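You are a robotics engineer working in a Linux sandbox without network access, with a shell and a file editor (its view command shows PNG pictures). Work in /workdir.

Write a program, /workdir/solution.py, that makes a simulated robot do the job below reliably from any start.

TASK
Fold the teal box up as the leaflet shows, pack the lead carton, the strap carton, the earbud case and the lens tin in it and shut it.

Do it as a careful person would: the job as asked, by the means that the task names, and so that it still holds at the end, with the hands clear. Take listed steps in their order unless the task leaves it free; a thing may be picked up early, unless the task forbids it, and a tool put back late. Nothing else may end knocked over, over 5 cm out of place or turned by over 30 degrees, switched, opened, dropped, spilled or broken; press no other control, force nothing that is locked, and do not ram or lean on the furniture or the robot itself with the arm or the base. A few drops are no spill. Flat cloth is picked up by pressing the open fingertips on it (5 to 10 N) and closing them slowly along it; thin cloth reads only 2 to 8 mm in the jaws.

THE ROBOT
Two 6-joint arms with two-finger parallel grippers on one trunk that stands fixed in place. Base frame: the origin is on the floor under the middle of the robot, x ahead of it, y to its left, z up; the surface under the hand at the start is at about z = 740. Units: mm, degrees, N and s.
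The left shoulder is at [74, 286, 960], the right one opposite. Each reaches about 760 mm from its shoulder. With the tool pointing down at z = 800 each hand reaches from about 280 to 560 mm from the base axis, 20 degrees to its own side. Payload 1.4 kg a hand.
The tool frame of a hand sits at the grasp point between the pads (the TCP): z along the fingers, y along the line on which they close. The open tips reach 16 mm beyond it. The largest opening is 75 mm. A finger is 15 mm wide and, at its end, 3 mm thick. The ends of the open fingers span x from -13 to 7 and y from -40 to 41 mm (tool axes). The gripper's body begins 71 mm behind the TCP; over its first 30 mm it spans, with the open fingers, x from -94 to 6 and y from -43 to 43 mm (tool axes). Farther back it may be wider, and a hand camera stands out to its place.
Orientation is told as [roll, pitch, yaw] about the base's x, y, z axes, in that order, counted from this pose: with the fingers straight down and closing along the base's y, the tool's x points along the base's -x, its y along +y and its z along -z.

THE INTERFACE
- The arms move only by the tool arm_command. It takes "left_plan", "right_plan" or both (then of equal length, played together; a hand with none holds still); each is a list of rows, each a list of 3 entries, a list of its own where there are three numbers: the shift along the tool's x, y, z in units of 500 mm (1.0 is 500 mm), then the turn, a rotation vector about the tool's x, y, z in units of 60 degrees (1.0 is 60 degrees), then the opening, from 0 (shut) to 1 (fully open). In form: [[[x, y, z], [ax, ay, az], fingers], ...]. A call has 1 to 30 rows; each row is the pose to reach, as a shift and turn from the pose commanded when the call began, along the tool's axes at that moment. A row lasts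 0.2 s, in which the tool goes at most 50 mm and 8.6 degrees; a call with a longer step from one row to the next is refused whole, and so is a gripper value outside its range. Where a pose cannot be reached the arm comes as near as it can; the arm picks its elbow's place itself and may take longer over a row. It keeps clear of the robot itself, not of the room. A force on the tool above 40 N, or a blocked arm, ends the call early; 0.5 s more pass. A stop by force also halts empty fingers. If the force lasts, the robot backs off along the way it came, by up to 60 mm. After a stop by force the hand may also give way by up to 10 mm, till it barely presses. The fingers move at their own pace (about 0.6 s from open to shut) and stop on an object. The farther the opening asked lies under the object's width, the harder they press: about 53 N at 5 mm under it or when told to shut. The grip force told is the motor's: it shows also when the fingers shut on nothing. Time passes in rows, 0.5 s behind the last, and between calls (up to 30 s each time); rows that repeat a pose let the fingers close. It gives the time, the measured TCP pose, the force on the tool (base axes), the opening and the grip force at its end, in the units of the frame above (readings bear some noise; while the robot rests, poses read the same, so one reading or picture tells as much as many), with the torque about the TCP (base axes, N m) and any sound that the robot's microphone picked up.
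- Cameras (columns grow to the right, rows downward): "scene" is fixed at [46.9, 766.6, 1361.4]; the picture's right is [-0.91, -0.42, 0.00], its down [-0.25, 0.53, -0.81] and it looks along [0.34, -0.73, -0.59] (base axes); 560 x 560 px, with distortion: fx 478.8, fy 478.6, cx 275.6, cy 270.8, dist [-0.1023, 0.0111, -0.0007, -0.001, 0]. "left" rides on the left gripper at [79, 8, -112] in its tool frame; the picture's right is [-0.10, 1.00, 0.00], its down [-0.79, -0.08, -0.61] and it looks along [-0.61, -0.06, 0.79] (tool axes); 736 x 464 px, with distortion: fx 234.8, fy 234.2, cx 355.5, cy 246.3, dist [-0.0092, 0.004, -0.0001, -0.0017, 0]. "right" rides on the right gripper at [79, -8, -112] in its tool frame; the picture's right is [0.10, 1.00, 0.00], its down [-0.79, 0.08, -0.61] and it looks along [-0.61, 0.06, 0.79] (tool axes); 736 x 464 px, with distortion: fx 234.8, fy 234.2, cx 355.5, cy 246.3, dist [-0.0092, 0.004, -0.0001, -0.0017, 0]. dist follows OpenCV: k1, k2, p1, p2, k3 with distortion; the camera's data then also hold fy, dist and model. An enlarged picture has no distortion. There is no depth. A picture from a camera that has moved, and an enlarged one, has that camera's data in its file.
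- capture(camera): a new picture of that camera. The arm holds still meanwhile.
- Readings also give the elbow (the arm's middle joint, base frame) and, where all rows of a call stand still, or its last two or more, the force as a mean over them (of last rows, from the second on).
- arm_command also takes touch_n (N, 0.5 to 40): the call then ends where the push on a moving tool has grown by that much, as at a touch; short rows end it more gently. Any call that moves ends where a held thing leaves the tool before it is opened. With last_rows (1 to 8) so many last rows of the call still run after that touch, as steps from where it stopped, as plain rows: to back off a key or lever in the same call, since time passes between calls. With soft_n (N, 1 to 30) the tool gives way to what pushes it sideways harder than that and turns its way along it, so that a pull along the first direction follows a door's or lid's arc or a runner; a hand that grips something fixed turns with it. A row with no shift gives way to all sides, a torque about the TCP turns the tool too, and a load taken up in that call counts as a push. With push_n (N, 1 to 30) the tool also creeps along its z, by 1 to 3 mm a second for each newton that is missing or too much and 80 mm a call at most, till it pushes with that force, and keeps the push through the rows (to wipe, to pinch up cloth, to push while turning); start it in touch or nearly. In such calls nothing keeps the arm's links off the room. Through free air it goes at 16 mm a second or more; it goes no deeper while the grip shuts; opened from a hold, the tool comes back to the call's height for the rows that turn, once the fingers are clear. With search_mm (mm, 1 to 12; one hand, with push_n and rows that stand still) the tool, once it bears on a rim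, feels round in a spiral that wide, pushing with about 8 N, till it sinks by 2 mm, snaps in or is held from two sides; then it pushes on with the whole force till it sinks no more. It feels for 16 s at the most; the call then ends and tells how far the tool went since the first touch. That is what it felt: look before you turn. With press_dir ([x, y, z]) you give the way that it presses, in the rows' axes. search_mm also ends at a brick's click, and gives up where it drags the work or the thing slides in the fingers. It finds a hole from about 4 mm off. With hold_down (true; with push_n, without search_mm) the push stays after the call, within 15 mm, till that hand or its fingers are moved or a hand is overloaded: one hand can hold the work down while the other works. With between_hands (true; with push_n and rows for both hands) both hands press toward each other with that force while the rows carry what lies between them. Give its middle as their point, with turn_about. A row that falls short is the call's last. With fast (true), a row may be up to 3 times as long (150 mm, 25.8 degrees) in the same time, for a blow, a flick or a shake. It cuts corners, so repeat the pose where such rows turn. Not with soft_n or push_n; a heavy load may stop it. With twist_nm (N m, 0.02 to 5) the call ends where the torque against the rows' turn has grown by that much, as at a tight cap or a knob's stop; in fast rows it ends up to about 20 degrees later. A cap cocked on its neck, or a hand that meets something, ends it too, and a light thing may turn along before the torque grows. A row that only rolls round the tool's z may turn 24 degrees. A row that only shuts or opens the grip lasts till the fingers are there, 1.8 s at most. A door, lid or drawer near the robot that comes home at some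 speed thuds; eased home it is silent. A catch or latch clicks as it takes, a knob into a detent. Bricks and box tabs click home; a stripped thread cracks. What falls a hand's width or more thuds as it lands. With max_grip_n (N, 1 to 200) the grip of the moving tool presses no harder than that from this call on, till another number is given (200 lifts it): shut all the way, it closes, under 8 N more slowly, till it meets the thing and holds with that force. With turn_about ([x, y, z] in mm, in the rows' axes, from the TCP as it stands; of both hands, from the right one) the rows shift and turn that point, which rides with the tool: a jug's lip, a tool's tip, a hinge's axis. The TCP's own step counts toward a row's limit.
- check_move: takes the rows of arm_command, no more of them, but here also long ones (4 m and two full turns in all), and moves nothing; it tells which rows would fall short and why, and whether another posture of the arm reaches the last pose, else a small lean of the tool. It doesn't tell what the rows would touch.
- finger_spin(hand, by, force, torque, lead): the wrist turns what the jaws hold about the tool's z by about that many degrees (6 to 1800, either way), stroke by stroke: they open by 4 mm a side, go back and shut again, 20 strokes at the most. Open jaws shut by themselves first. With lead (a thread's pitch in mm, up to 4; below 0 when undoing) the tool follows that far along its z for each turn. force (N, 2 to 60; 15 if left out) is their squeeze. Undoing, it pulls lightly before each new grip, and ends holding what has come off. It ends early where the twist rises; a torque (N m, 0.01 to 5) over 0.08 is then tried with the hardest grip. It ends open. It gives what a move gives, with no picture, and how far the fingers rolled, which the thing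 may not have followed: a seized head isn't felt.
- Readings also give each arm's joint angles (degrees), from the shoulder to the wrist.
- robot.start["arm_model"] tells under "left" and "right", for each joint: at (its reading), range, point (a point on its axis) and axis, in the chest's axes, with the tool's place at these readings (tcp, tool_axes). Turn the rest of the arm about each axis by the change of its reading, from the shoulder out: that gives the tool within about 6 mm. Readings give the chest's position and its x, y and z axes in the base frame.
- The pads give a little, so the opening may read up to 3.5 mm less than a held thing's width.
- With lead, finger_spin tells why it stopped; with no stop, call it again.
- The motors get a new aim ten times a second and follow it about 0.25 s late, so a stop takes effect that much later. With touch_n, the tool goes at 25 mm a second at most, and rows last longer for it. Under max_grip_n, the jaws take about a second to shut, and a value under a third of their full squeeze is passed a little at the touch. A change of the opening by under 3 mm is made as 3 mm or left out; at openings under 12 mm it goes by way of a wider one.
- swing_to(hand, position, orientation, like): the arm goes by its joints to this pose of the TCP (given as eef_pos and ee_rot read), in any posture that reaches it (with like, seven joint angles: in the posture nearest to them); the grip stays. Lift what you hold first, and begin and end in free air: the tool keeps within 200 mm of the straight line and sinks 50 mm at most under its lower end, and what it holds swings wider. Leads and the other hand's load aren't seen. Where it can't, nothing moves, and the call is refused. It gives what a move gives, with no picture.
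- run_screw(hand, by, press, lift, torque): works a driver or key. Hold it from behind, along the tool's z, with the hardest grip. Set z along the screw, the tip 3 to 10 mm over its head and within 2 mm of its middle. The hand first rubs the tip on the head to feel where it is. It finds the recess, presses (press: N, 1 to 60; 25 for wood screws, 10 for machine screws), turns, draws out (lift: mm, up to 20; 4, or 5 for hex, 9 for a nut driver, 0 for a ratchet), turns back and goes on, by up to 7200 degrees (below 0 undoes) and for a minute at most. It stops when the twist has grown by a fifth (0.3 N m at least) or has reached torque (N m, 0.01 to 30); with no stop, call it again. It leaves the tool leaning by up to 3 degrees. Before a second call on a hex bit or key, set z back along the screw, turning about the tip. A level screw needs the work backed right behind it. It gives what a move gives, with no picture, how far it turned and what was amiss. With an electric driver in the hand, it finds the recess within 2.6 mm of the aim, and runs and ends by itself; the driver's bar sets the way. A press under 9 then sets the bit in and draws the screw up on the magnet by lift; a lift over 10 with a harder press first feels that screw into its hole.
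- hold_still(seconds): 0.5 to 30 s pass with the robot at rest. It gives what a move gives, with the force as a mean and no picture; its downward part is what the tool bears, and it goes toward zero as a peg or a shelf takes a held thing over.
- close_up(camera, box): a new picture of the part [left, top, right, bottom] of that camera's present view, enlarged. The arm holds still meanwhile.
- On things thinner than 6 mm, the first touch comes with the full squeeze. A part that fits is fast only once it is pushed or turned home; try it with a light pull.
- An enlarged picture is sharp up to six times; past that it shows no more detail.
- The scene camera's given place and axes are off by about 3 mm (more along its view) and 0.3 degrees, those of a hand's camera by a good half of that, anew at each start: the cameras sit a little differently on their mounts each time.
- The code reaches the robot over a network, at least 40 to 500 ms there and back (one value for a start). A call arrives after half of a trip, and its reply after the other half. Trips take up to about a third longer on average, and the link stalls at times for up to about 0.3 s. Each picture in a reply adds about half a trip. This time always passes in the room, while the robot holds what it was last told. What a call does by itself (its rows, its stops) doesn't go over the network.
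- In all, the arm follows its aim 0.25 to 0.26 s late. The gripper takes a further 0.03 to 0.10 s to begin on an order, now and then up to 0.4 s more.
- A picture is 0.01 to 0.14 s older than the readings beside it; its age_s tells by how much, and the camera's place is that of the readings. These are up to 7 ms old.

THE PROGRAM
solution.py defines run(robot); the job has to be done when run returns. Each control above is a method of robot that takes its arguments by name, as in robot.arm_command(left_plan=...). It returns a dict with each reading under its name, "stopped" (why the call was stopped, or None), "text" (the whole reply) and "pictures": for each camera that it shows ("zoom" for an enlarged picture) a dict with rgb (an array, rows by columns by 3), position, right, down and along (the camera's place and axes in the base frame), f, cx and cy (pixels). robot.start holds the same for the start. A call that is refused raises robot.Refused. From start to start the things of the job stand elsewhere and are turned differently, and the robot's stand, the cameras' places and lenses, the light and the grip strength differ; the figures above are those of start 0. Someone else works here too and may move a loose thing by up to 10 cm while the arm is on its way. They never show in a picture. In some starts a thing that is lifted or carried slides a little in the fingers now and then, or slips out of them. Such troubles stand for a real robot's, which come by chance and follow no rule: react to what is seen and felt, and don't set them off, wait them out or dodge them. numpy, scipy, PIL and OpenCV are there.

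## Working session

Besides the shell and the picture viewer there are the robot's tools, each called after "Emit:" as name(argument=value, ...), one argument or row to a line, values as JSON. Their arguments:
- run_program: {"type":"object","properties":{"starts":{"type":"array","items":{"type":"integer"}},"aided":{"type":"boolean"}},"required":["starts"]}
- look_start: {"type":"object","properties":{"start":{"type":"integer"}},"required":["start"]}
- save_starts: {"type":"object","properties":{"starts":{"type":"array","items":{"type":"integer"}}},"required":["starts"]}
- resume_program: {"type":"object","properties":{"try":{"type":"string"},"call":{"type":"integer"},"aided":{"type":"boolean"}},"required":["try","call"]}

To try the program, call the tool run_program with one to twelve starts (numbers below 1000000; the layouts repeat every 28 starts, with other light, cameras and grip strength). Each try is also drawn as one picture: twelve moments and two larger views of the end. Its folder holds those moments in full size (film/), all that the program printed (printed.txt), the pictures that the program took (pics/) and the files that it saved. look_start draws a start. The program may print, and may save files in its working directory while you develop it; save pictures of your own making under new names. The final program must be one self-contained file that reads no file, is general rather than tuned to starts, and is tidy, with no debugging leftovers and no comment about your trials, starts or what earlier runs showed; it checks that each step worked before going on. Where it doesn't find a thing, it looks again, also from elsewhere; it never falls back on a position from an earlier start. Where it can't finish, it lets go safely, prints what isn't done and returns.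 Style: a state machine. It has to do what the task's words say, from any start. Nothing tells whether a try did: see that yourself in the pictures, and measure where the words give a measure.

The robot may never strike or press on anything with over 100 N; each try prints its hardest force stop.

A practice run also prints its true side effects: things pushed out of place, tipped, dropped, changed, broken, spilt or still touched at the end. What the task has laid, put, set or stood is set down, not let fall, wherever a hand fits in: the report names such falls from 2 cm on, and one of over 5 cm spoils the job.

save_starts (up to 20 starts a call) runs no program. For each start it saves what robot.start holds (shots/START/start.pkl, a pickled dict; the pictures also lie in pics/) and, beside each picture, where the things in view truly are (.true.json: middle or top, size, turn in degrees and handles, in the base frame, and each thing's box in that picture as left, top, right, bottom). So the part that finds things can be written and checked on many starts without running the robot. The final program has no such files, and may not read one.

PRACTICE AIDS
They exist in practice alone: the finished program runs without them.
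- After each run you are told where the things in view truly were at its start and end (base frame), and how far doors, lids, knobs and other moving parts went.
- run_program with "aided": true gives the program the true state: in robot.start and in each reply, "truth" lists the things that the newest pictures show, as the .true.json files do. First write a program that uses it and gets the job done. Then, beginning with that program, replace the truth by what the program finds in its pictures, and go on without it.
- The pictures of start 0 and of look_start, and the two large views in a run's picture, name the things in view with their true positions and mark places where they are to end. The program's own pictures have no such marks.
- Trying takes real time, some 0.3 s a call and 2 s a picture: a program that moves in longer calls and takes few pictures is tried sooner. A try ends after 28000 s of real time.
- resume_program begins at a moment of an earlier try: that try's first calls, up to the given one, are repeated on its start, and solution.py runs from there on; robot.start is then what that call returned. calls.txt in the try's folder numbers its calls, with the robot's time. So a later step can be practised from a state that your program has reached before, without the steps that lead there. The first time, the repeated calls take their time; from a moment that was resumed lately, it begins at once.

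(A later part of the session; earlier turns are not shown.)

View /workdir/tmp/a.png

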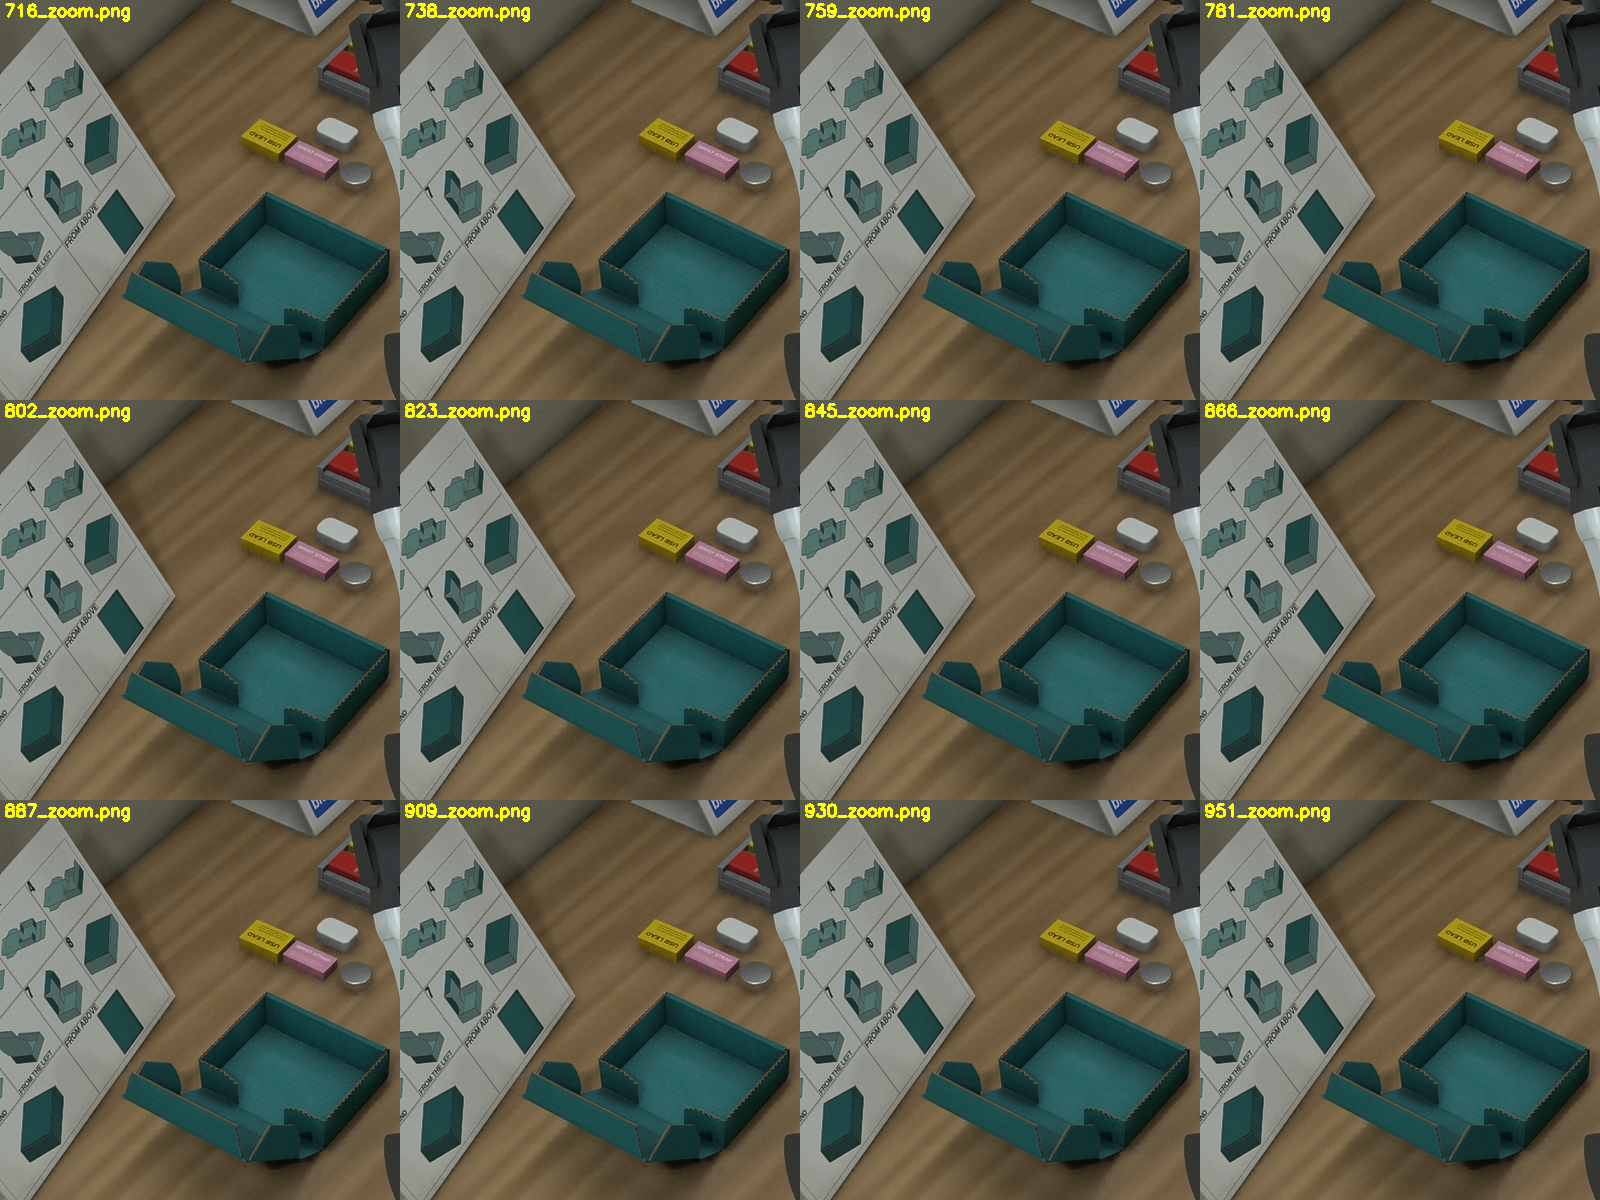

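```bash
cd /workdir && cat src/c_sight.py
```

```text
# ----------------------------------------------------------------- pictures

class Picture:
    """A picture with its camera."""

    def __init__(self, data):
        self.rgb = data["rgb"]
        self.height, self.width = self.rgb.shape[:2]
        self.camera = Frame(np.array([data["right"], data["down"], data["along"]]).T, data["position"])
        self.focal = vec(data["f"], data.get("fy", data["f"]))
        self.centre = vec(data["cx"], data["cy"])
        self.dist = np.array(data.get("dist", np.zeros(5)), float)
        smooth = cv2.GaussianBlur(self.rgb.astype(np.float32), (0, 0), 0.6)
        self.teal = (smooth[..., 1:].mean(-1) - smooth[..., 0]) / (smooth.mean(-1) + 12)
        grey = (np.abs(self.teal - 0.04) < 0.19) & (smooth.mean(-1) < 95)
        self.veil = cv2.morphologyEx(grey.astype(np.float32), cv2.MORPH_OPEN, np.ones((5, 5)))     # the grippers

    def project(self, points):
        local = (np.asarray(points, float) - self.camera.t) @ self.camera.R
        depth = np.maximum(local[..., 2], 1.0)
        x, y = local[..., 0] / depth, local[..., 1] / depth
        k1, k2, p1, p2, k3 = self.dist
        r2 = x * x + y * y
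        k = 1 + k1 * r2 + k2 * r2 ** 2 + k3 * r2 ** 3
        bent = np.stack([x * k + 2 * p1 * x * y + p2 * (r2 + 2 * x * x),
                         y * k + p1 * (r2 + 2 * y * y) + 2 * p2 * x * y], -1)
        return np.where((r2 < 4)[..., None], bent * self.focal + self.centre, -1e4)

    def rays(self, pixels):
        K = np.array([[self.focal[0], 0, self.centre[0]], [0, self.focal[1], self.centre[1]], [0, 0, 1]])
        flat = cv2.undistortPoints(np.asarray(pixels, float).reshape(-1, 1, 2), K, self.dist)[:, 0]
        return np.c_[flat, np.ones(len(flat))] @ self.camera.R.T

    def holds(self, pixels, border=3):
        x, y = pixels[..., 0], pixels[..., 1]
        return (x > border) & (x < self.width - border) & (y > border) & (y < self.height - border)

    def tints(self):
        """Masks of the colours that matter, judged against the wood of the table."""
        r, g, b = np.log(cv2.GaussianBlur(self.rgb.astype(np.float32), (0, 0), 0.8) + 2).transpose(2, 0, 1)
        wood = (np.abs(r - g - 0.32) < 0.22) & (np.abs(b - g + 0.45) < 0.25) & (g > 3.8)
        red, blue, level = (c - np.median(c[wood] if wood.any() else c) for c in (r - g, b - g, g))
        grey, glare = (blue > 0.16) & (np.abs(red + 0.26) < 0.18), level > 0.3
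        return {"yellow": (blue < np.where(glare, -0.15, -0.35)) & (np.abs(red + 0.05) < 0.25) & (level > -1.2),
                "pink": (blue > 0.2) & (red > -0.04) & (level > -1.2), "pale": grey & (level > -0.4),
                "robot": (blue > 0.1) & (red > -0.5) & (level <= -0.4), "wood": wood, "glare": glare}

    def from_above(self, plane, reach):
        """A function that maps a mask of the picture on a plane, with a cell for each millimetre."""
        x, y = np.meshgrid(np.arange(-reach[0], reach[0]), np.arange(-reach[1], reach[1]))
        pixels = np.float32(self.project(plane(np.stack([x, y, 0 * x], -1))))
        return lambda mask, outside=0: cv2.remap(np.float32(mask), pixels, None, cv2.INTER_LINEAR, borderValue=outside) > 0.5

    @staticmethod
    def sample(image, pixels):
        return map_coordinates(image, [pixels[..., 1], pixels[..., 0]], order=1, mode="nearest")


def climb(merit, start, steps):
    """A summit of the merit near the start, and its height; the steps are halved three times."""
    best, height = np.array(start, float), merit(*start)
    for scale in (1, 0.5, 0.25, 0.125):
        risen = True
        while risen:
            risen = False
            for step in np.r_[np.diag(steps), -np.diag(steps)] * scale:
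                found = merit(*(best + step))
                if found > height:
                    best, height, risen = best + step, found, True
    return best, height


def hull_of(points):
    return cv2.convexHull(np.float32(points)[:, :2].copy())[:, 0]


def depth_in(points, point):
    """How far a point lies within the hull of the points, seen from above; below 0 outside of it."""
    return cv2.pointPolygonTest(hull_of(points), (float(point[0]), float(point[1])), True)


def filled(shape, *polygons):
    canvas = np.zeros(shape, np.uint8)
    for polygon in polygons:
        cv2.fillPoly(canvas, [np.round(np.clip(polygon, -2000, 2000) * 8).astype(np.int32)], 1, shift=3)
    return canvas > 0


# ------------------------------------------------------------------ the box
# Box frame: u across the blank, v towards the lid, w up from the table; origin under the
# middle of the bottom. Panels are given as they lie in the flat blank.

CARD = 2.7


class Panel:
    def __init__(self, parent, hinge, outward, outline, creases, holes=()):
        self.parent, self.outward = parent, outward
        self.hinge = vec(*hinge, CARD / 2)
        self.axis = np.cross(outward, W)
        self.outline = np.array(outline, float)
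        self.length = ((self.outline - hinge) @ outward[:2]).max()
        rim = np.array(self.rim_of(self.outline, creases, 1)
                       + [point for hole in holes for point in self.rim_of(np.array(hole), (), -1)])
        self.rim, self.normals, self.on_crease = rim[:, :3], rim[:, 3:6], rim[:, 6] > 0
        self.corner = self.outline.min(0) - 2
        self.mask = np.zeros(((self.outline.max(0) - self.corner + 2) * 2).astype(int)[::-1], np.uint8)
        cv2.fillPoly(self.mask, [np.round((np.array(line) - self.corner) * 2).astype(np.int32)
                                 for line in (outline, *holes)], 1)

    @staticmethod
    def rim_of(line, creases, side):
        ends = np.roll(line, -1, 0)
        side = side * np.sign((line[:, 0] * ends[:, 1] - line[:, 1] * ends[:, 0]).sum())
        rim = []
        for index, (a, b) in enumerate(zip(line, ends)):
            size = np.linalg.norm(b - a)
            along = (b - a) / size
            rim += [(*(a + along * s), CARD / 2, side * along[1], -side * along[0], 0, index in creases)
                    for s in np.arange(2.5, size - 2.5, 4.0)]
        return rim

    def covers(self, points):
        cell = np.round((points[..., :2] - self.corner) * 2).astype(int)
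        return self.mask[np.clip(cell[..., 1], 0, self.mask.shape[0] - 1),
                         np.clip(cell[..., 0], 0, self.mask.shape[1] - 1)] > 0


def blank_panels():
    def both(half):
        return half + [(-u, v) for u, v in half[::-1]]

    slots = [[(s * 34.7, -73.5), (s * 71.3, -73.5), (s * 71.3, -69), (s * 34.7, -69)] for s in (-1, 1)]
    panels = {
        "bottom": Panel(None, (0, 0), V, both([(96.6, -76.7), (96.6, 76.6)]), (0, 1, 2, 3), slots),
        "front": Panel("bottom", (0, -76.7), -V, both([(97, -76.7), (97, -129.7)]), (1, 3)),
        "top": Panel("front", (0, -129.7), -V, both([(93.2, -129.7), (93.2, -136.3)]), (1, 3)),
        "inner": Panel("top", (0, -136.3), -V, both([(93, -136.3), (90.3, -187.5), (70, -187.5), (68, -190.5),
                                                    (37, -190.5), (35.5, -187.5)]), (11,)),
        "back": Panel("bottom", (0, 76.6), V, both([(96, 76.6), (96, 129.7)]), (1, 3)),
        "lid": Panel("back", (0, 129.7), V, both([(92.3, 129.7), (92.3, 272.6)]), (0, 1, 2, 3)),
        "flap": Panel("lid", (0, 272.6), V, both([(86.5, 272.6), (75, 314.5)]), (3,)),
    }
    wing = [(92.3, 135), (98, 136.5), (108.5, 141), (118.5, 151), (127.5, 165), (136.3, 183), (136.3, 245.7),
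            (92.3, 263)]
    ear = [(98.7, 73.3), (146.7, 73.3), (146.7, 114), (136.8, 132.6), (98.7, 132.6)]
    for s, side in ((-1, "left"), (1, "right")):
        panels[f"{side} side"] = Panel("bottom", (s * 96.6, 0), s * U, [
            (s * 96.6, -73.3), (s * 148.5, -73.3), (s * 148.5, 73.3), (s * 96.6, 73.3)], (0, 2, 3))
        panels[f"{side} wing"] = Panel("lid", (s * 92.3, 210), s * U, [(s * u, v) for u, v in wing], (7,))
        for e, end in ((-1, "front"), (1, "back")):
            panels[f"{side} {end} ear"] = Panel(f"{side} side", (s * 122, e * 73.3), e * V,
                                                [(s * u, e * v) for u, v in ear], (0,))
    return panels


PANELS = blank_panels()
HINGES = [name for name in PANELS if name != "bottom"]
LOCKED = {"front": 90, "top": 83, "inner": 97, "left side": 90, "right side": 90, "left front ear": 90, "right front ear": 90}
UPRIGHT = 74.0          # a front wall that stands so steeply by itself is held by its tabs
RIM_PANEL = np.concatenate([[k] * len(p.rim) for k, p in enumerate(PANELS.values())])
RIM_CREASE = np.concatenate([p.on_crease for p in PANELS.values()])


def panel_frames(pose, angles):
    """For each panel, where its points in the flat blank have got to."""
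    frames = {"bottom": pose}
    for name in HINGES:
        panel = PANELS[name]
        frames[name] = frames[panel.parent] @ Frame.about(panel.hinge, turn(panel.axis, angles[name]))
    return frames


def card_in_the_way(frames, eye, points):
    """Per panel and point: where the ray from the eye meets the panel, 1 being the point itself."""
    hits = np.full((len(PANELS), len(points)), np.inf)
    for k, (name, panel) in enumerate(PANELS.items()):
        back = frames[name].inverse()
        start = back(eye)
        ray = back(points) - start
        share = (CARD / 2 - start[2]) / np.where(np.abs(ray[:, 2]) < 1e-6, 1e-6, ray[:, 2])
        met = (share > 0) & (share < 50)
        met[met] = panel.covers(start + share[met, None] * ray[met])
        hits[k, met] = share[met]
    return hits


Rim = namedtuple("Rim", "points pixels across panel")


def visible_rim(picture, frames):
    """The points of the card's rim at which the picture should change from teal to something else."""
    eye = picture.camera.t
    points, normals, faces = [], [], []
    for name, panel in PANELS.items():
        frame = frames[name]
        face = frame.R[:, 2] * np.sign((eye - frame(panel.hinge)) @ frame.R[:, 2])
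        points.append(frame(panel.rim) + face * CARD / 2)
        normals.append(panel.normals @ frame.R.T)
        faces.append(np.tile(face, (len(panel.rim), 1)))
    points, normals, faces = map(np.concatenate, (points, normals, faces))
    sight = eye - points
    distance = np.linalg.norm(sight, axis=1)
    sight /= distance[:, None]
    pixels = picture.project(points)
    tangent = picture.project(points + np.cross(faces, normals)) - pixels
    across = tangent[:, ::-1] * (1, -1) / (np.linalg.norm(tangent, axis=1)[:, None] + 1e-9)
    facing, cut = (faces * sight).sum(1), (normals * sight).sum(1)
    edge_on = ~RIM_CREASE & (facing <= 0.1) & (cut > 0.5)       # nothing shows there but the brown cut
    outwards = np.where(edge_on[:, None], -faces, normals)
    stretch = ((picture.project(points + outwards) - pixels) * across).sum(1)
    across *= np.sign(stretch)[:, None]
    scale = picture.focal[0] / distance
    step = outwards * np.clip(1.6 / (np.abs(stretch) + 1e-6), 1.2, 12)[:, None]
    beyond = points + step - faces * CARD * np.where(edge_on, 1.0, 0.5)[:, None]
    hits = card_in_the_way(frames, eye, np.r_[points - normals - faces * CARD / 2, beyond, (points - step)[edge_on]])
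    hits[RIM_PANEL, np.arange(len(points))] = np.inf
    hidden, behind, backing = np.split(hits.min(0), [len(points), 2 * len(points)])
    shows_cut = ~RIM_CREASE & (cut * CARD * scale > 1.2) & (behind > 1.01)
    seen = picture.holds(pixels) & (hidden > 0.995)
    shows_face = facing > np.where(RIM_CREASE, 0.01, 0.1)
    shows_face[edge_on] = np.isfinite(backing)
    own = seen & shows_face & (np.isinf(behind) | shows_cut)
    other = seen & shows_cut & np.isfinite(behind) & (cut * CARD * scale > 2.5)
    far_side = points[other] - faces[other] * CARD
    return Rim(np.r_[points[own], far_side], np.r_[pixels[own], picture.project(far_side)],
               np.r_[across[own], -across[other]], np.r_[RIM_PANEL[own], RIM_PANEL[other]])


def find_edges(picture, rim, reach):
    """For each rim point, the offset in pixels to the nearest place where the teal ends, or nan."""
    offsets = np.arange(-reach - 3, reach + 4.01, 0.5)
    pixels = rim.pixels[:, None] + rim.across[:, None] * offsets[:, None]
    profile = picture.sample(picture.teal, pixels)
    drop = profile[:, 4:-8] - profile[:, 8:-4]
    before, at, after = drop[:, :-2], drop[:, 1:-1], drop[:, 2:]
    veiled = picture.sample(picture.veil, pixels[:, 13:-1]) > 0.5
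    edge = (at >= before) & (at > after) & (at > 0.15) & (profile[:, 3:-11] > 0.25) & ~veiled
    places = offsets[7:-7]
    nearest = np.where(edge, np.abs(places), np.inf).argmin(1)
    pick = np.arange(len(nearest)), nearest
    curve = np.minimum(before[pick] - 2 * at[pick] + after[pick], -1e-6)
    return np.where(edge[pick], places[nearest] + 0.25 * (before[pick] - after[pick]) / curve, np.nan)


def unveiled(picture, rim):
    """Which rim points are not behind the robot."""
    inside, outside = rim.pixels - 2 * rim.across, rim.pixels + 3 * rim.across
    return (np.abs(picture.sample(picture.teal, inside) - 0.07) > 0.2) & (picture.sample(picture.veil, outside) < 0.5)


def moved_by(name):
    """Which panels turn with a hinge."""
    def below(panel):
        return panel is not None and (panel == name or below(PANELS[panel].parent))
    return np.array([below(panel) for panel in PANELS])


MOVED_BY = {name: moved_by(name) for name in HINGES}
ROUGH = (25, 25, 6, 2, 2, 8)            # doubts about the box's pose, in mm and degrees
ON_TABLE = (15, 15, 2, 0.7, 0.7, 6)


class Fit(namedtuple("Fit", "pose angles matched share")):
    """The box as a picture shows it, with the number and the share of rim points that bear it out."""

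    @property
    def good(self):
        return self.matched >= 40 and self.share >= np.interp(self.matched, (80, 120), (0.5, 0.38))


def fit_box(picture, guess, doubt, pose, angles, loose, ignore, reaches):
    """Fit the box's pose, within some doubt of a guess, and the loose hinges' angles to the edges in a picture."""
    angles, first = dict(angles), dict(angles)
    ignored = np.any([MOVED_BY[name] for name in ignore] + [np.zeros(len(PANELS), bool)], 0)
    for reach in reaches:
        for _ in range(2):
            frames = panel_frames(pose, angles)
            rim = visible_rim(picture, frames)
            rim = Rim(*(part[~ignored[rim.panel]] for part in rim))
            offsets = find_edges(picture, rim, reach)
            found = ~np.isnan(offsets)
            if found.sum() < 12:
                return Fit(pose, angles, 0, 0.0)
            points, pixels, across, panel = (part[found] for part in rim)
            offsets, middle = offsets[found], points.mean(0)
            motions = [np.tile(axis, (len(points), 1)) for axis in np.eye(3)]
            motions += [np.cross(axis, points - middle) * np.radians(1) for axis in np.eye(3)]
            for name in loose:
                frame, own = frames[name], PANELS[name]
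                motions.append(np.cross(frame.R @ own.axis, points - frame(own.hinge))
                               * np.radians(1) * MOVED_BY[name][panel, None])
            J = np.array([((picture.project(points + 0.1 * m) - pixels) * across).sum(1) * 10 for m in motions]).T
            prior = (reach / np.r_[doubt, np.full(len(loose), 4.0)]) ** 2
            gone = np.r_[middle - guess(pose.inverse()(middle)), to_rotvec(pose.R @ guess.R.T),
                         [angles[name] - first[name] for name in loose]]
            step = np.zeros(len(prior))
            for _ in range(3):
                weight = 1 / (1 + ((offsets - J @ step) / (reach / 4)) ** 2)
                step = np.linalg.solve(J.T @ (J * weight[:, None]) + np.diag(prior),
                                       J.T @ (weight * offsets) - prior * gone)
            pose = Frame(t=step[:3]) @ Frame.about(middle, from_rotvec(step[3:6])) @ pose
            for name, change in zip(loose, step[6:]):
                angles[name] += change
    matched = int((np.abs(offsets) < 1.2).sum())
    return Fit(pose, angles, matched, matched / max(matched, unveiled(picture, rim).sum(), 1))


def spot_checks(picture):
    """Points on rays through a coarse grid of pixels, and how much it counts that card lies on each."""
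    pixels = np.stack(np.meshgrid(np.arange(4, picture.width, 8), np.arange(4, picture.height, 8)), -1).reshape(-1, 2)
    weights = np.where(picture.sample(picture.teal, pixels) > 0.25, 0.5, -0.25 * (1 - picture.sample(picture.veil, pixels)))
    return picture.camera.t + picture.rays(pixels) * 100, weights


def agreement(picture, spots, pose, angles, reach):
    """Points of the card's rim and area that the picture confirms, less those that it refutes."""
    frames = panel_frames(pose, angles)
    rim = visible_rim(picture, frames)
    closeness = np.nan_to_num(1 - (find_edges(picture, rim, reach) / (reach + 1)) ** 2)
    covered = np.isfinite(card_in_the_way(frames, picture.camera.t, spots[0])).any(0)
    crowd = (np.exp(-cdist(rim.pixels, rim.pixels, "sqeuclidean") / 12) * (rim.across @ rim.across.T > 0.5)).sum(1)
    return 1.4 * (closeness - 0.5 * ((closeness == 0) & unveiled(picture, rim))) @ (1 / np.maximum(crowd, 1)) + spots[1] @ covered


def springy(angles):
    """The hinges of panels that neither lie on the table nor are held by the locked front wall."""
    def raised(name):
        return name != "bottom" and (abs(angles[name]) > 5 or raised(PANELS[name].parent))

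    return [name for name in HINGES if raised(name) and not (angles["front"] > UPRIGHT and name in LOCKED)]


def measure_box(picture, guess, angles, ranges, doubt=ON_TABLE):
    """Like fit_box, for hinges of which no more is known than a range of angles."""
    loose = [name for name in springy(angles) if name not in ranges]
    pose = fit_box(picture, guess, doubt, guess, angles, [], ranges, (24, 16)).pose
    pose, angles, *_ = fit_box(picture, guess, doubt, pose, angles, loose, ranges, (12, 8, 5, 3))
    expected, spots = dict(angles), spot_checks(picture)

    def merit(pose, angles, reach):
        return agreement(picture, spots, pose, angles, reach) - 0.05 * sum(abs(angles[name] - expected[name]) for name in ranges)

    def best(names, step, reach):
        grid = product(*(np.arange(ranges[name][0], ranges[name][1] + 1, step) for name in names))
        return max(({**angles, **dict(zip(names, values))} for values in grid), key=lambda trial: merit(pose, trial, reach))

    for first, second in zip(ranges, list(ranges)[1:]):
        if MOVED_BY[first][list(PANELS).index(second)]:
            angles = fit_box(picture, guess, doubt, pose, best((first, second), 5.0, 6), [first, second], [], (6, 4)).angles
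    rough = angles
    for name in ranges:
        angles = best((name,), 2.0, 3)
    fits = [fit_box(picture, guess, doubt, pose, start, loose + list(ranges), [], (5, 4, 3, 2))
            for start in ([angles] if angles == rough else [angles, rough])]
    return max(fits, key=lambda fit: merit(fit.pose, fit.angles, 2))


def card_outlines(angles):
    return [frame(np.insert(PANELS[name].outline, 2, CARD / 2, 1)) for name, frame in panel_frames(WORLD, angles).items()]


def find_box(picture, angles, ranges, yaws):
    """The pose on the table in which the box best covers the largest patch of teal, and how well it does."""
    teal = cv2.morphologyEx(np.uint8(picture.teal > 0.25), cv2.MORPH_OPEN, np.ones((3, 3)))
    count, labels, stats, _ = cv2.connectedComponentsWithStats(cv2.dilate(teal, np.ones((5, 5))))
    if count < 2:
        return None, 0.0
    teal = ((labels == 1 + stats[1:, 4].argmax()) & (teal > 0))[::2, ::2]
    loose = [name for name in ("front", "back", "lid") if name in ranges]
    limits = np.reshape([ranges[name] for name in loose], (-1, 2)).T
    breaks = np.cumsum([len(panel.outline) for panel in PANELS.values()])[:-1]

    @cache
    def corners(*values):
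        return np.concatenate(card_outlines({**angles, **dict(zip(loose, np.clip(values, *limits)))}))

    def likeness(x, y, yaw, *values):
        shown = filled(teal.shape, *np.split(picture.project(Frame.on_table(x, y, yaw)(corners(*values))) / 2, breaks))
        return (shown & teal).sum() / (shown | teal).sum()

    def summit(yaw, values):
        middle = (corners(*values).min(0) + corners(*values).max(0)) / 2
        x, y, _ = picture.camera.t + ray * (TABLE_Z + middle[2] - picture.camera.t[2]) / ray[2] - turn(W, yaw) @ middle
        return climb(likeness, (x, y, yaw, *values), [12, 12, 8] + [12] * len(loose))

    ray = picture.rays(np.argwhere(teal).mean(0)[::-1] * 2)[0]
    guesses = {tuple(angles[name] for name in loose), *map(tuple, limits)}
    place, merit = max((summit(*start) for start in product(yaws, guesses)), key=lambda top: top[1])
    return Frame.on_table(*place[:3]), merit


# --------------------------------------------------------------- the things

class Thing:
    """A thing to pack; its x runs along its longer side."""

    def __init__(self, length, width, height, rounding, tint):
        self.length, self.width, self.height, self.tint = length, width, height, tint
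        self.round = rounding * 2 == width
        self.outline = np.array([(np.sign(cos(corner + 45)) * (length / 2 - rounding) + rounding * cos(corner + arc),
                                  np.sign(sin(corner + 45)) * (width / 2 - rounding) + rounding * sin(corner + arc), 0)
                                 for corner in (0, 90, 180, 270) for arc in (0, 22, 45, 68, 90)])
        closed = np.r_[self.outline, self.outline[:1]]
        run = np.r_[0, np.cumsum(np.linalg.norm(np.diff(closed, axis=0), axis=1))]
        self.rim = np.array([np.interp(np.linspace(0, run[-1], 60, endpoint=False), run, part) for part in closed.T]).T
        self.normals = np.array([unit(np.cross(along, W)) for along in np.roll(self.rim, -1, 0) - np.roll(self.rim, 1, 0)])


THINGS = {"lead carton": Thing(66, 46, 20, 0, "yellow"), "strap carton": Thing(70, 36, 17, 0, "pink"),
          "earbud case": Thing(58, 38, 21, 11, "pale"), "lens tin": Thing(46, 46, 18, 23, "pale")}
Sighting = namedtuple("Sighting", "pose likeness")


def patches(own, tinted, thing):
    """The patches of a map that have about the thing's size and some of its tint, each with a window around it."""
    count, labels, stats, middles = cv2.connectedComponentsWithStats(cv2.morphologyEx(own, cv2.MORPH_OPEN, np.ones((9, 9))))
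    for label in range(1, count):
        place, size, area = stats[label, :2], stats[label, 2:4], stats[label, 4]
        inside = place.min() > 0 and (place + size < own.shape[::-1]).all()
        if inside and 0.3 < area / (thing.length * thing.width) < 3.5 and tinted[labels == label].mean() > 0.15:
            corner = np.maximum(middles[label].astype(int) - 75, 0)
            window = np.s_[corner[1]:corner[1] + 150, corner[0]:corner[0] + 150]
            blob = (cv2.dilate(np.uint8(labels[window] == label), np.ones((7, 7))) & own[window]) > 0
            yield blob, window, corner, middles[label]


def sightings(picture, thing, floor, reach):
    """Where the picture shows something like the thing, on the floor given and within reach of its origin."""
    view = picture.from_above(floor @ Frame(t=W * thing.height), reach)
    tints, eye = picture.tints(), floor.inverse()(picture.camera.t)
    tinted = view(tints[thing.tint])
    hidden = view(tints["robot"], outside=1) & ~tinted
    for mask in [tinted] if thing.tint == "pale" else [tinted, tinted | view(tints["glare"])]:
        own = cv2.morphologyEx(np.uint8(mask), cv2.MORPH_CLOSE, np.ones((5, 5)))
        for blob, window, corner, middle in patches(own, tinted, thing):
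            other, shift = (own[window] == 0) & ~hidden[window], vec(*reach) - corner

            def likeness(x, y, yaw):
                top = (thing.outline @ turn(W, yaw).T)[:, :2] + (x, y)
                foot = top + (eye[:2] - top) * thing.height / eye[2]
                face = filled(blob.shape, top + shift)
                whole = filled(blob.shape, hull_of(np.r_[top, foot] + shift))
                shown = face if thing.tint == "pale" else whole
                return (whole & blob).sum() / (blob.sum() + (shown & other).sum() + 0.25 * (shown & hidden[window]).sum())

            (x, y, yaw), merit = max((climb(likeness, (*(middle - reach), yaw), (6, 6, 10)) for yaw in (0, 60, 120)),
                                     key=lambda top: top[1])
            yield Sighting(floor @ Frame(turn(W, yaw), (x, y, 0)), merit)


def outlined(picture, thing, guess):
    """The pose near the guess at which edges frame the thing, or None; glare does not disturb that."""
    shades = np.log(cv2.GaussianBlur(picture.rgb.astype(np.float32), (0, 0), 0.7) + 8)
    facing = thing.normals @ guess.inverse()(picture.camera.t) > 40
    points, normals = np.r_[thing.rim + W * thing.height, thing.rim[facing]], np.r_[thing.normals, thing.normals[facing]]
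    weights = np.where(points[:, 2] > 0, 2, 1)

    def framed(shifts, yaw, band):
        sides = (guess((points + side * normals) @ turn(W, yaw).T + shifts[:, None]) for side in (-band, band))
        inside, outside = (cv2.remap(shades, np.float32(picture.project(side)), None, cv2.INTER_LINEAR) for side in sides)
        return np.average(np.minimum(np.linalg.norm(inside - outside, axis=2) / 0.3, 1), 1, weights)

    shifts, yaws = vec(*product(range(-22, 23, 2), range(-22, 23, 2), [0])), np.arange(-12, 13, 4)
    row, column = np.unravel_index(np.argmax([framed(shifts, yaw, 2) for yaw in yaws]), (len(yaws), len(shifts)))
    (x, y, yaw), merit = climb(lambda x, y, yaw: framed(vec((x, y, 0)), yaw, 1.5)[0], (*shifts[column, :2], yaws[row]), (2, 2, 4))
    pose = guess @ Frame(turn(W, 0 if thing.round else yaw), (x, y, 0))
    tinted = picture.sample(np.float32(picture.tints()[thing.tint]), picture.project(pose(thing.rim * 0.8 + W * thing.height)))
    note("sight", merit * 100, tinted.mean() * 100, x, y, yaw)
    return pose if merit > 0.6 and tinted.mean() > 0.3 else None
```

```bash
cd /workdir && cat src/d_bench.py src/h_job.py
```

```text
# ---------------------------------------------------------------- the bench

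KEPT = 0.585            # share of a fold that a crease keeps
SETTING = 6.0           # seconds that it takes to set
CLEAR = 120.0           # height at which the fingertips pass over the walls
GRIND = 0.45            # friction of the card on the table

# Joint angles at which a hand's camera sees the middle of the table, each time from another side.
POSTURES = {
    "left": ((50, 20, 105, 15, 115, 100), (35, 35, 60, 65, 85, 75), (-10, 10, 105, 60, 50, 35),
             (-15, 5, 105, 55, 70, -10), (45, 5, 130, 50, 125, -75)),
    "right": ((55, 25, 95, 30, 115, 20), (10, 5, 125, 15, 60, -15), (10, 20, 100, 30, 55, -40),
              (5, 25, 95, 40, 50, -20), (-5, 20, 125, 70, 40, 35)),
}


def leaning(camera_side, lean=0.0):
    """Fingers down, the camera on the given side, and the hand leaning to that side."""
    return tool(heading(camera_side) - 180, -lean)


def finger(tip, R, side, gap, push=ZERO):
    """The way point that puts the fingertip on the given side of the hand at tip."""
    half = R[:, 1] * np.sign(R[:, 1] @ side) * gap / 2
    return At(tip - half, R, gap, push, half)


def drawn_back(at, length):
    return at._replace(tip=at.tip - at.R[:, 2] * length)


class Bench:
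    """The arms, and what is known of the table, the box and the things."""

    def __init__(self, robot):
        self.arms = Arms(robot)
        self.left, self.right = self.arms.left, self.arms.right
        self.scene = Picture(robot.start["pictures"]["scene"])
        self.edge = None            # x of the table's near edge
        self.box = Frame(t=W * TABLE_Z)
        self.angles = dict.fromkeys(HINGES, 0.0)
        self.back_set = False
        self.pinches = 0            # holds on the front wall since it was last pressed home
        self.things = {}
        self.packed = set()
        self.misses = Counter()     # attempts in a row that have not got a thing or a flap into the hand

    def panel(self, name, **angles):
        """Where a panel is in the box's frame, with these hinges at other angles."""
        return panel_frames(WORLD, {**self.angles, **angles})[name]

    def in_box(self, at):
        """A way point of the base frame, in the box's frame."""
        return at._replace(tip=self.box.inverse()(at.tip), R=self.box.R.T @ at.R)

    def tip(self, arm):
        return arm.aim_in(self.box).t

    def own_side(self, arm):
        return V * np.sign(self.box.R[1, 1]) * (1 if arm is self.left else -1)

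    def choose(self, arm, plan, options):
        """The first option for which the arm reaches all of the plan's way points."""
        for option in options:
            if arm.reaches(self.box, plan(option)):
                return option
        raise Trouble(f"the {arm.name} hand cannot reach the place")

    # ---- moving

    def move(self, arm, *way, **options):
        self.arms.move(self.box, {arm: way}, **options)

    def wait(self, seconds=SETTING):
        self.arms.call("hold_still", seconds=seconds)

    def drawn_in(self, arm, at):
        """The way point, moved towards the shoulder or away from it as far as the arm needs."""
        home = unit((self.box.inverse()(arm.chain.points[0]) - at.tip) * (1, 1, 0))
        shift = self.choose(arm, lambda shift: [at._replace(tip=at.tip + home * shift)],
                            (0, 15, -15, 30, -30, 45, -45, 60, 80, 100))
        return at._replace(tip=at.tip + home * shift)

    def rise(self, arm, height=CLEAR):
        now = arm.aim_in(self.box)
        if now.t[2] < height - 10:
            self.move(arm, At(push=ZERO), self.drawn_in(arm, At(now.t + W * (height - now.t[2]), now.R)), speed=25)

    def travel(self, arm, at, height=CLEAR):
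        """Up, over and down to a way point."""
        self.rise(arm, height)
        above = at._replace(tip=at.tip + W * max(height - at.tip[2], 0))
        self.arms.swing(self.box, {arm: self.drawn_in(arm, above)})
        self.move(arm, at)

    def park(self, *arms):
        """Take the arms up and away, the higher hand first."""
        for arm in sorted(arms, key=lambda arm: -self.tip(arm)[2]):
            if np.abs(arm.aim - PARKED).max() > 1:
                self.rise(arm)
                self.arms.play({arm: arm.by_joints(PARKED, arm.gap)})
            if arm.astray:
                self.arms.anchor(arm)

    def let_all_go(self):
        """Open both hands where they are, draw them back and park them."""
        for arm in (self.right, self.left):
            arm.start_over()
            now = arm.aim_in(self.box)
            if arm.opening > 25 and arm.squeeze > 10:
                self.attempt(self.move, arm, At(now.t * (1, 1, 0) + W * 8), speed=8)
            if arm.opening > 0.5:
                self.attempt(self.move, arm, *[At(gap=min(OPEN, arm.opening + 22))] * 4, max_grip_n=200)
            now = arm.aim_in(self.box)
            if now.t[2] < 260:
                self.attempt(self.move, arm, drawn_back(At(now.t + W * 8, now.R), 50), speed=12)
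                self.attempt(self.rise, arm, 230)
            self.attempt(self.arms.play, {arm: arm.by_joints(PARKED, arm.gap)})
            self.attempt(self.arms.anchor, arm)

    def attempt(self, action, *arguments, **options):
        try:
            action(*arguments, **options)
        except SETBACKS:
            self.left.start_over()
            self.right.start_over()

    # ---- looking

    def overview(self, middle, reach):
        """An enlarged picture of the scene camera that takes in a part of the table."""
        self.park(self.left, self.right)
        corners = self.scene.project(middle + vec(*reach) * list(product((-1, 1), (-1, 1), (0, 1))))
        low, high = np.maximum(corners.min(0), 0), np.minimum(corners.max(0), self.scene.width)
        half = (high - low).max() / 2
        centre = np.clip((low + high) / 2, half, self.scene.width - half)
        return self.arms.picture("scene", [*(centre - half), *(centre + half)])

    def view_from(self, arm, x, y, lean=15):
        """A picture of that hand, from high over a place on the table."""
        at = At(vec(x, y, TABLE_Z + 245), leaning(arm.chain.points[0] - vec(x, y, 0), lean), OPEN)
        self.travel(arm, self.drawn_in(arm, self.in_box(at)))
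        return self.arms.picture(arm.name)

    def locate(self, ranges={}):
        """Find the box afresh, the hinges given being anywhere in their ranges; the hands' cameras stand in for the scene's."""
        self.park(self.left, self.right)
        self.scene = self.arms.picture("scene")
        yaws = range(0, 360, 45) if self.edge is None else self.box.yaw + vec(0, -35, 35)
        for arm, place in ((None, None), (self.left, (340, 160)), (self.right, (340, -90))):
            picture = self.view_from(arm, *place) if arm else self.scene
            self.park(self.left, self.right)
            pose, merit = find_box(picture, self.angles, ranges, yaws)
            if merit > 0.4:
                fit = measure_box(picture if arm else self.overview(pose(V * 50), (170, 240, 60)), pose, self.angles, ranges)
                if fit.share > 0.5:
                    self.box = fit.pose.laid_flat()
                    return fit
        raise Trouble("the box is not to be seen")

    def look(self, arm, ranges={}):
        """Find the box, and the angles of the hinges given, in a picture of that hand."""
        fit = measure_box(self.arms.picture(arm.name), self.box.laid_flat(), self.angles, ranges)
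        if not fit.good:
            raise Trouble(f"the {arm.name} hand does not see the box as expected")
        self.box = fit.pose
        self.angles.update({name: fit.angles[name] for name in ranges})

    def examine(self, ranges, views):
        """Find the box, and measure its hinges from one of the views; failing that, the first measure has to do."""
        fit = self.locate(ranges)
        for at, arm in [(at, arm) for at in views for arm in (self.right, self.left) if arm.reaches(self.box, [at])][:2]:
            self.travel(arm, at, 150)
            close = measure_box(self.arms.picture(arm.name), self.box, self.angles, ranges)
            self.park(arm)
            if close.good:
                fit = close
                break
        self.angles = {**fit.angles, **(LOCKED if fit.angles["front"] > UPRIGHT else {})}

    def calibrate(self):
        """Find how far the joints and the scene camera are off, from pictures of the flat blank."""
        before, views = self.locate().pose, []
        for k, arm in enumerate((self.left, self.right)):
            for posture in POSTURES[arm.name]:
                self.arms.play({arm: arm.by_joints(vec(*posture), 0.0)})
                fit = measure_box(self.arms.picture(arm.name), self.box, self.angles, {}, ROUGH)
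                if fit.matched > 100 and fit.share > 0.7:
                    views.append((k, arm.chain, arm.joints - arm.chain.offsets, arm.tip_in(fit.pose) @ Frame(t=-W * TIP)))
            self.park(arm)
        seen = self.locate().pose
        if apart(before, seen)[0] > 4 or min(sum(view[0] == k for view in views) for k in (0, 1)) < 3:
            raise Trouble("the pictures of the blank do not agree")

        def box_at(shift):
            return Frame.on_table(*(vec(*seen.t[:2], seen.yaw) + shift))

        def misses(values):
            parts = [values / np.r_[[2.0] * 12, 8, 8, 1]]
            for k, chain, joints, tcp in views:
                reckoned, sighted = chain.forward(joints + values[6 * k:6 * k + 6])[0], box_at(values[12:]) @ tcp
                parts += [reckoned.t - sighted.t, 4 * to_rotvec(reckoned.R @ sighted.R.T)]
            return np.concatenate(parts)

        best = least_squares(misses, np.zeros(15), loss="soft_l1")
        note("calibrated", len(views), best.x, np.sqrt(np.mean(best.fun[15:] ** 2)))
        self.left.chain.offsets, self.right.chain.offsets = best.x[:6], best.x[6:12]
        self.arms.scene_correction = box_at(best.x[12:]) @ seen.inverse() @ self.arms.scene_correction

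    # ---- holding and shifting the box

    @staticmethod
    def check_grip(arm, thickness=CARD):
        if not -2.0 < arm.opening - thickness < 3.5 or arm.opening < 1:
            raise Trouble(f"the {arm.name} hand has not got the card between its pads")

    def bear_down(self, arm, at, force):
        """Press with that force where the hand stands; the readings correct the first guess."""
        self.move(arm, *[at._replace(push=-W * push) for push in (0, 0, 1, 2, 3.5, force * 0.8)], speed=3)
        force = force * 0.8 + np.clip(force - arm.force[2], -8, 8)
        self.move(arm, At(push=-W * force, lever=at.lever))
        return force

    def press_on(self, arm, at, force):
        """Come down on the card along the fingers, and press; returns the force told."""
        self.travel(arm, drawn_back(at, 90), 100)
        self.look(arm)
        self.move(arm, at._replace(tip=at.tip + W * 12))
        return self.bear_down(arm, at, force)

    def hold(self, arm, spot, force, leans=(22, 27, 32, 16, 10)):
        """Hold the box down at a spot with the shut fingers; returns the force told."""
        def way(lean):
            at = At(spot + W * (CARD + 6 * sin(lean)), leaning(self.own_side(arm), lean), 0.0)
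            return at, drawn_back(at, 90)

        return self.press_on(arm, way(self.choose(arm, way, leans))[0], force)

    def against(self, arm, way, holder, force, **options):
        """Lead one hand along the way while the holder takes up its push."""
        counter = [At(push=-W * force - 0.5 * at.push * (1, 1, 0)) for at in way]
        self.arms.move(self.box, {arm: way, holder: counter}, **options)

    def slide(self, goal):
        """Slide the flat blank to a place, with the fingertips on its bottom; it does not turn that way."""
        arm, follows = self.left, 0.7       # the share of the hand's way that the card goes along
        for _ in range(5):
            start, distance = self.box.t, np.linalg.norm(goal - self.box.t)
            if distance < 18:
                return
            shift = self.box.R.T @ unit(goal - start) * min(distance / follows, 130)
            home = unit(self.box.inverse()(arm.chain.points[0]) * (1, 1, 0))

            def way(option):
                nearer, lean, bearing = option
                on = At(V * 25 + home * nearer + W * (CARD + 6 * sin(lean)), leaning(turn(W, bearing) @ home, lean), 0.0)
                return [on._replace(tip=on.tip + step) for step in (ZERO, shift, W * 80, shift + W * 80)]

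            on, end = way(self.choose(arm, way, product((0, 40), (15, 25, 5, 33), (0, 30, -30))))[:2]
            down = self.press_on(arm, on, 10)
            self.move(arm, At(push=unit(shift) * GRIND * 10 - W * down), At(end.tip), At(push=-W * down), At(push=ZERO), speed=12)
            self.locate()
            follows = np.clip(np.linalg.norm(self.box.t - start) / np.linalg.norm(shift), 0.5, 1)
        raise Trouble("the blank does not slide to its place")

    def on_the_way(self, at, goal):
        """Way points for a hand that holds the box and brings it to a pose."""
        count = int(max(vec(*apart(self.box, goal)) / (40, 12))) + 1
        steps = [self.box.inverse() @ between(self.box, goal, share) for share in np.arange(1, count + 1) / count]
        return [At(step(at.tip), step.R @ at.R, push=ZERO) for step in steps]

    def carry(self, arm, goal):
        """Bring the box to a pose over the table, by what the hand has in its grip."""
        held = arm.aim_in(self.box)
        self.move(arm, *self.on_the_way(At(held.t, held.R), goal), speed=12, spin=4)
        self.box = goal
        self.arms.settle(arm)


# -------------------------------------------------------- the state machine

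def look_round(bench):
    """Find the box and the table's near edge."""
    bench.calibrate()
    bench.locate()
    table = bench.scene.from_above(Frame.on_table(500, 150, 0), (400, 350))
    covered = table(bench.scene.tints()["wood"] | (bench.scene.teal > 0.25)).mean(0)
    bench.edge = 100 + np.argmax(covered > 0.35)
    note("edge", bench.edge)


def pointing_at(spot, leans, distance):
    """Views of a spot on the box, the best first."""
    return [drawn_back(At(spot, leaning(side, lean), 0.0), distance) for side in (NEAR, V, -NEAR, -V) for lean in leans]


def from_above(name):
    spot = PANELS[name].hinge
    return pointing_at(vec(np.sign(spot[0]) * 85, spot[1], 30), (5, 0, 15, 25, -10), 130)


AT_FRONT = pointing_at(vec(24, -70, 30), (38, 30, 22), 150)
AT_LID = pointing_at(vec(24, -10, 30), (38, 30, 22), 165)
AT_BOX = pointing_at(vec(10, -40, 30), (30, 22), 200)

# What a state does, how its work is told to be done, the hinges to measure after it and from where,
# and the states that it builds on.
State = namedtuple("State", "action done ranges views needs", defaults=({}, (), ()))
LID = {"front": (44, 94), "back": (10, 70), "lid": (-6, 34)}
WINGS = ("left wing", "right wing")
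TRAY = ["lock the front wall", "raise the back wall"]


def beyond(name, angle):
    return lambda bench: bench.angles[name] > angle


def side_state(name):
    return State(lambda bench: fold_side(bench, name), beyond(name, STANDS),
                 {name: (0, 120), **dict.fromkeys(ears_of(name), (-80, 15))}, from_above(name))


def ear_state(name):
    return State(lambda bench: fold_ear(bench, name), beyond(name, STANDS - 4), {name: (-80, 120)}, from_above(name))


def wing_state(name):
    return State(lambda bench: fold_wing(bench, name), beyond(name, STANDS), {**LID, name: (-10, 110)}, AT_LID, TRAY)


STATES = {
    "find the box": State(look_round, lambda bench: bench.edge is not None),
    "turn the box round": State(turn_round, lambda bench: not turning(bench), {"right side": (0, 100)}, from_above("right side")),
    "fold the near side wall": side_state("left side"),
    "fold the far side wall": side_state("right side"),
    "turn the near back ear in": ear_state("left back ear"),
    "turn the far back ear in": ear_state("right back ear"),
    "turn the near front ear in": ear_state("left front ear"),
    "turn the far front ear in": ear_state("right front ear"),
    "fold the front wall": State(raise_front, beyond("front", 27), {"front": (0, 70), "inner": (-10, 70)}, AT_FRONT),
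    "lock the front wall": State(lock_front, lambda bench: bench.angles["front"] > UPRIGHT and bench.arms.clicks >= 2,
                                 {"front": (20, 94), "inner": (0, 140)}, AT_FRONT),
    "crease the back wall": State(crease_back, beyond("back", 20), {**LID, "back": (0, 60)}, AT_LID, TRAY[:1]),
    "raise the back wall": State(raise_back, lambda bench: bench.back_set and bench.angles["back"] > 25, LID, AT_LID,
                                 [TRAY[0], "crease the back wall"]),
    "fold the near wing": wing_state("left wing"),
    "fold the far wing": wing_state("right wing"),
    "fold the flap": State(fold_flap, beyond("flap", 38), {**LID, "flap": (-10, 90)}, AT_LID, TRAY),
    "pack the things": State(pack, lambda bench: len(bench.packed) == len(THINGS), LID, AT_LID, TRAY[:1]),
    "shut the lid": State(shut, lambda bench: bench.angles["back"] + bench.angles["lid"] > 174,
                          {"back": (10, 92), "lid": (-10, 100), "flap": (10, 90), **dict.fromkeys(WINGS, (40, 104))},
                          AT_BOX, TRAY + ["fold the near wing", "fold the far wing", "fold the flap"]),
}
TRIES = 8


def following(bench, name):
    """The first state from this one on that is not done, or else one that it builds on and that has come undone."""
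    def first_undone(names):
        return next((other for other in names if not STATES[other].done(bench)), None)

    name = first_undone(list(STATES)[list(STATES).index(name):])
    while name and first_undone(STATES[name].needs):
        name = first_undone(STATES[name].needs)
    return name


def carry_out(bench, name):
    """Go from state to state. Each ends with the hands clear and with a look at what it has done."""
    tries = Counter()
    while name and tries[name] < TRIES:
        tries[name] += 1
        try:
            try:
                STATES[name].action(bench)
                bench.park(bench.left, bench.right)
            except SETBACKS as trouble:
                print(f"Trouble in '{name}': {trouble}.")
                bench.let_all_go()
            bench.examine(STATES[name].ranges, STATES[name].views)
            name = following(bench, name)
        except SETBACKS as trouble:
            print(f"Trouble after '{name}': {trouble}.")
            bench.let_all_go()
    if name:
        names = list(STATES)
        print("Not done: " + ", ".join(names[names.index(name):]) + ".")
    else:
        print("The box is folded, packed and shut.")


def run(robot):
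    carry_out(Bench(robot), "find the box")
```

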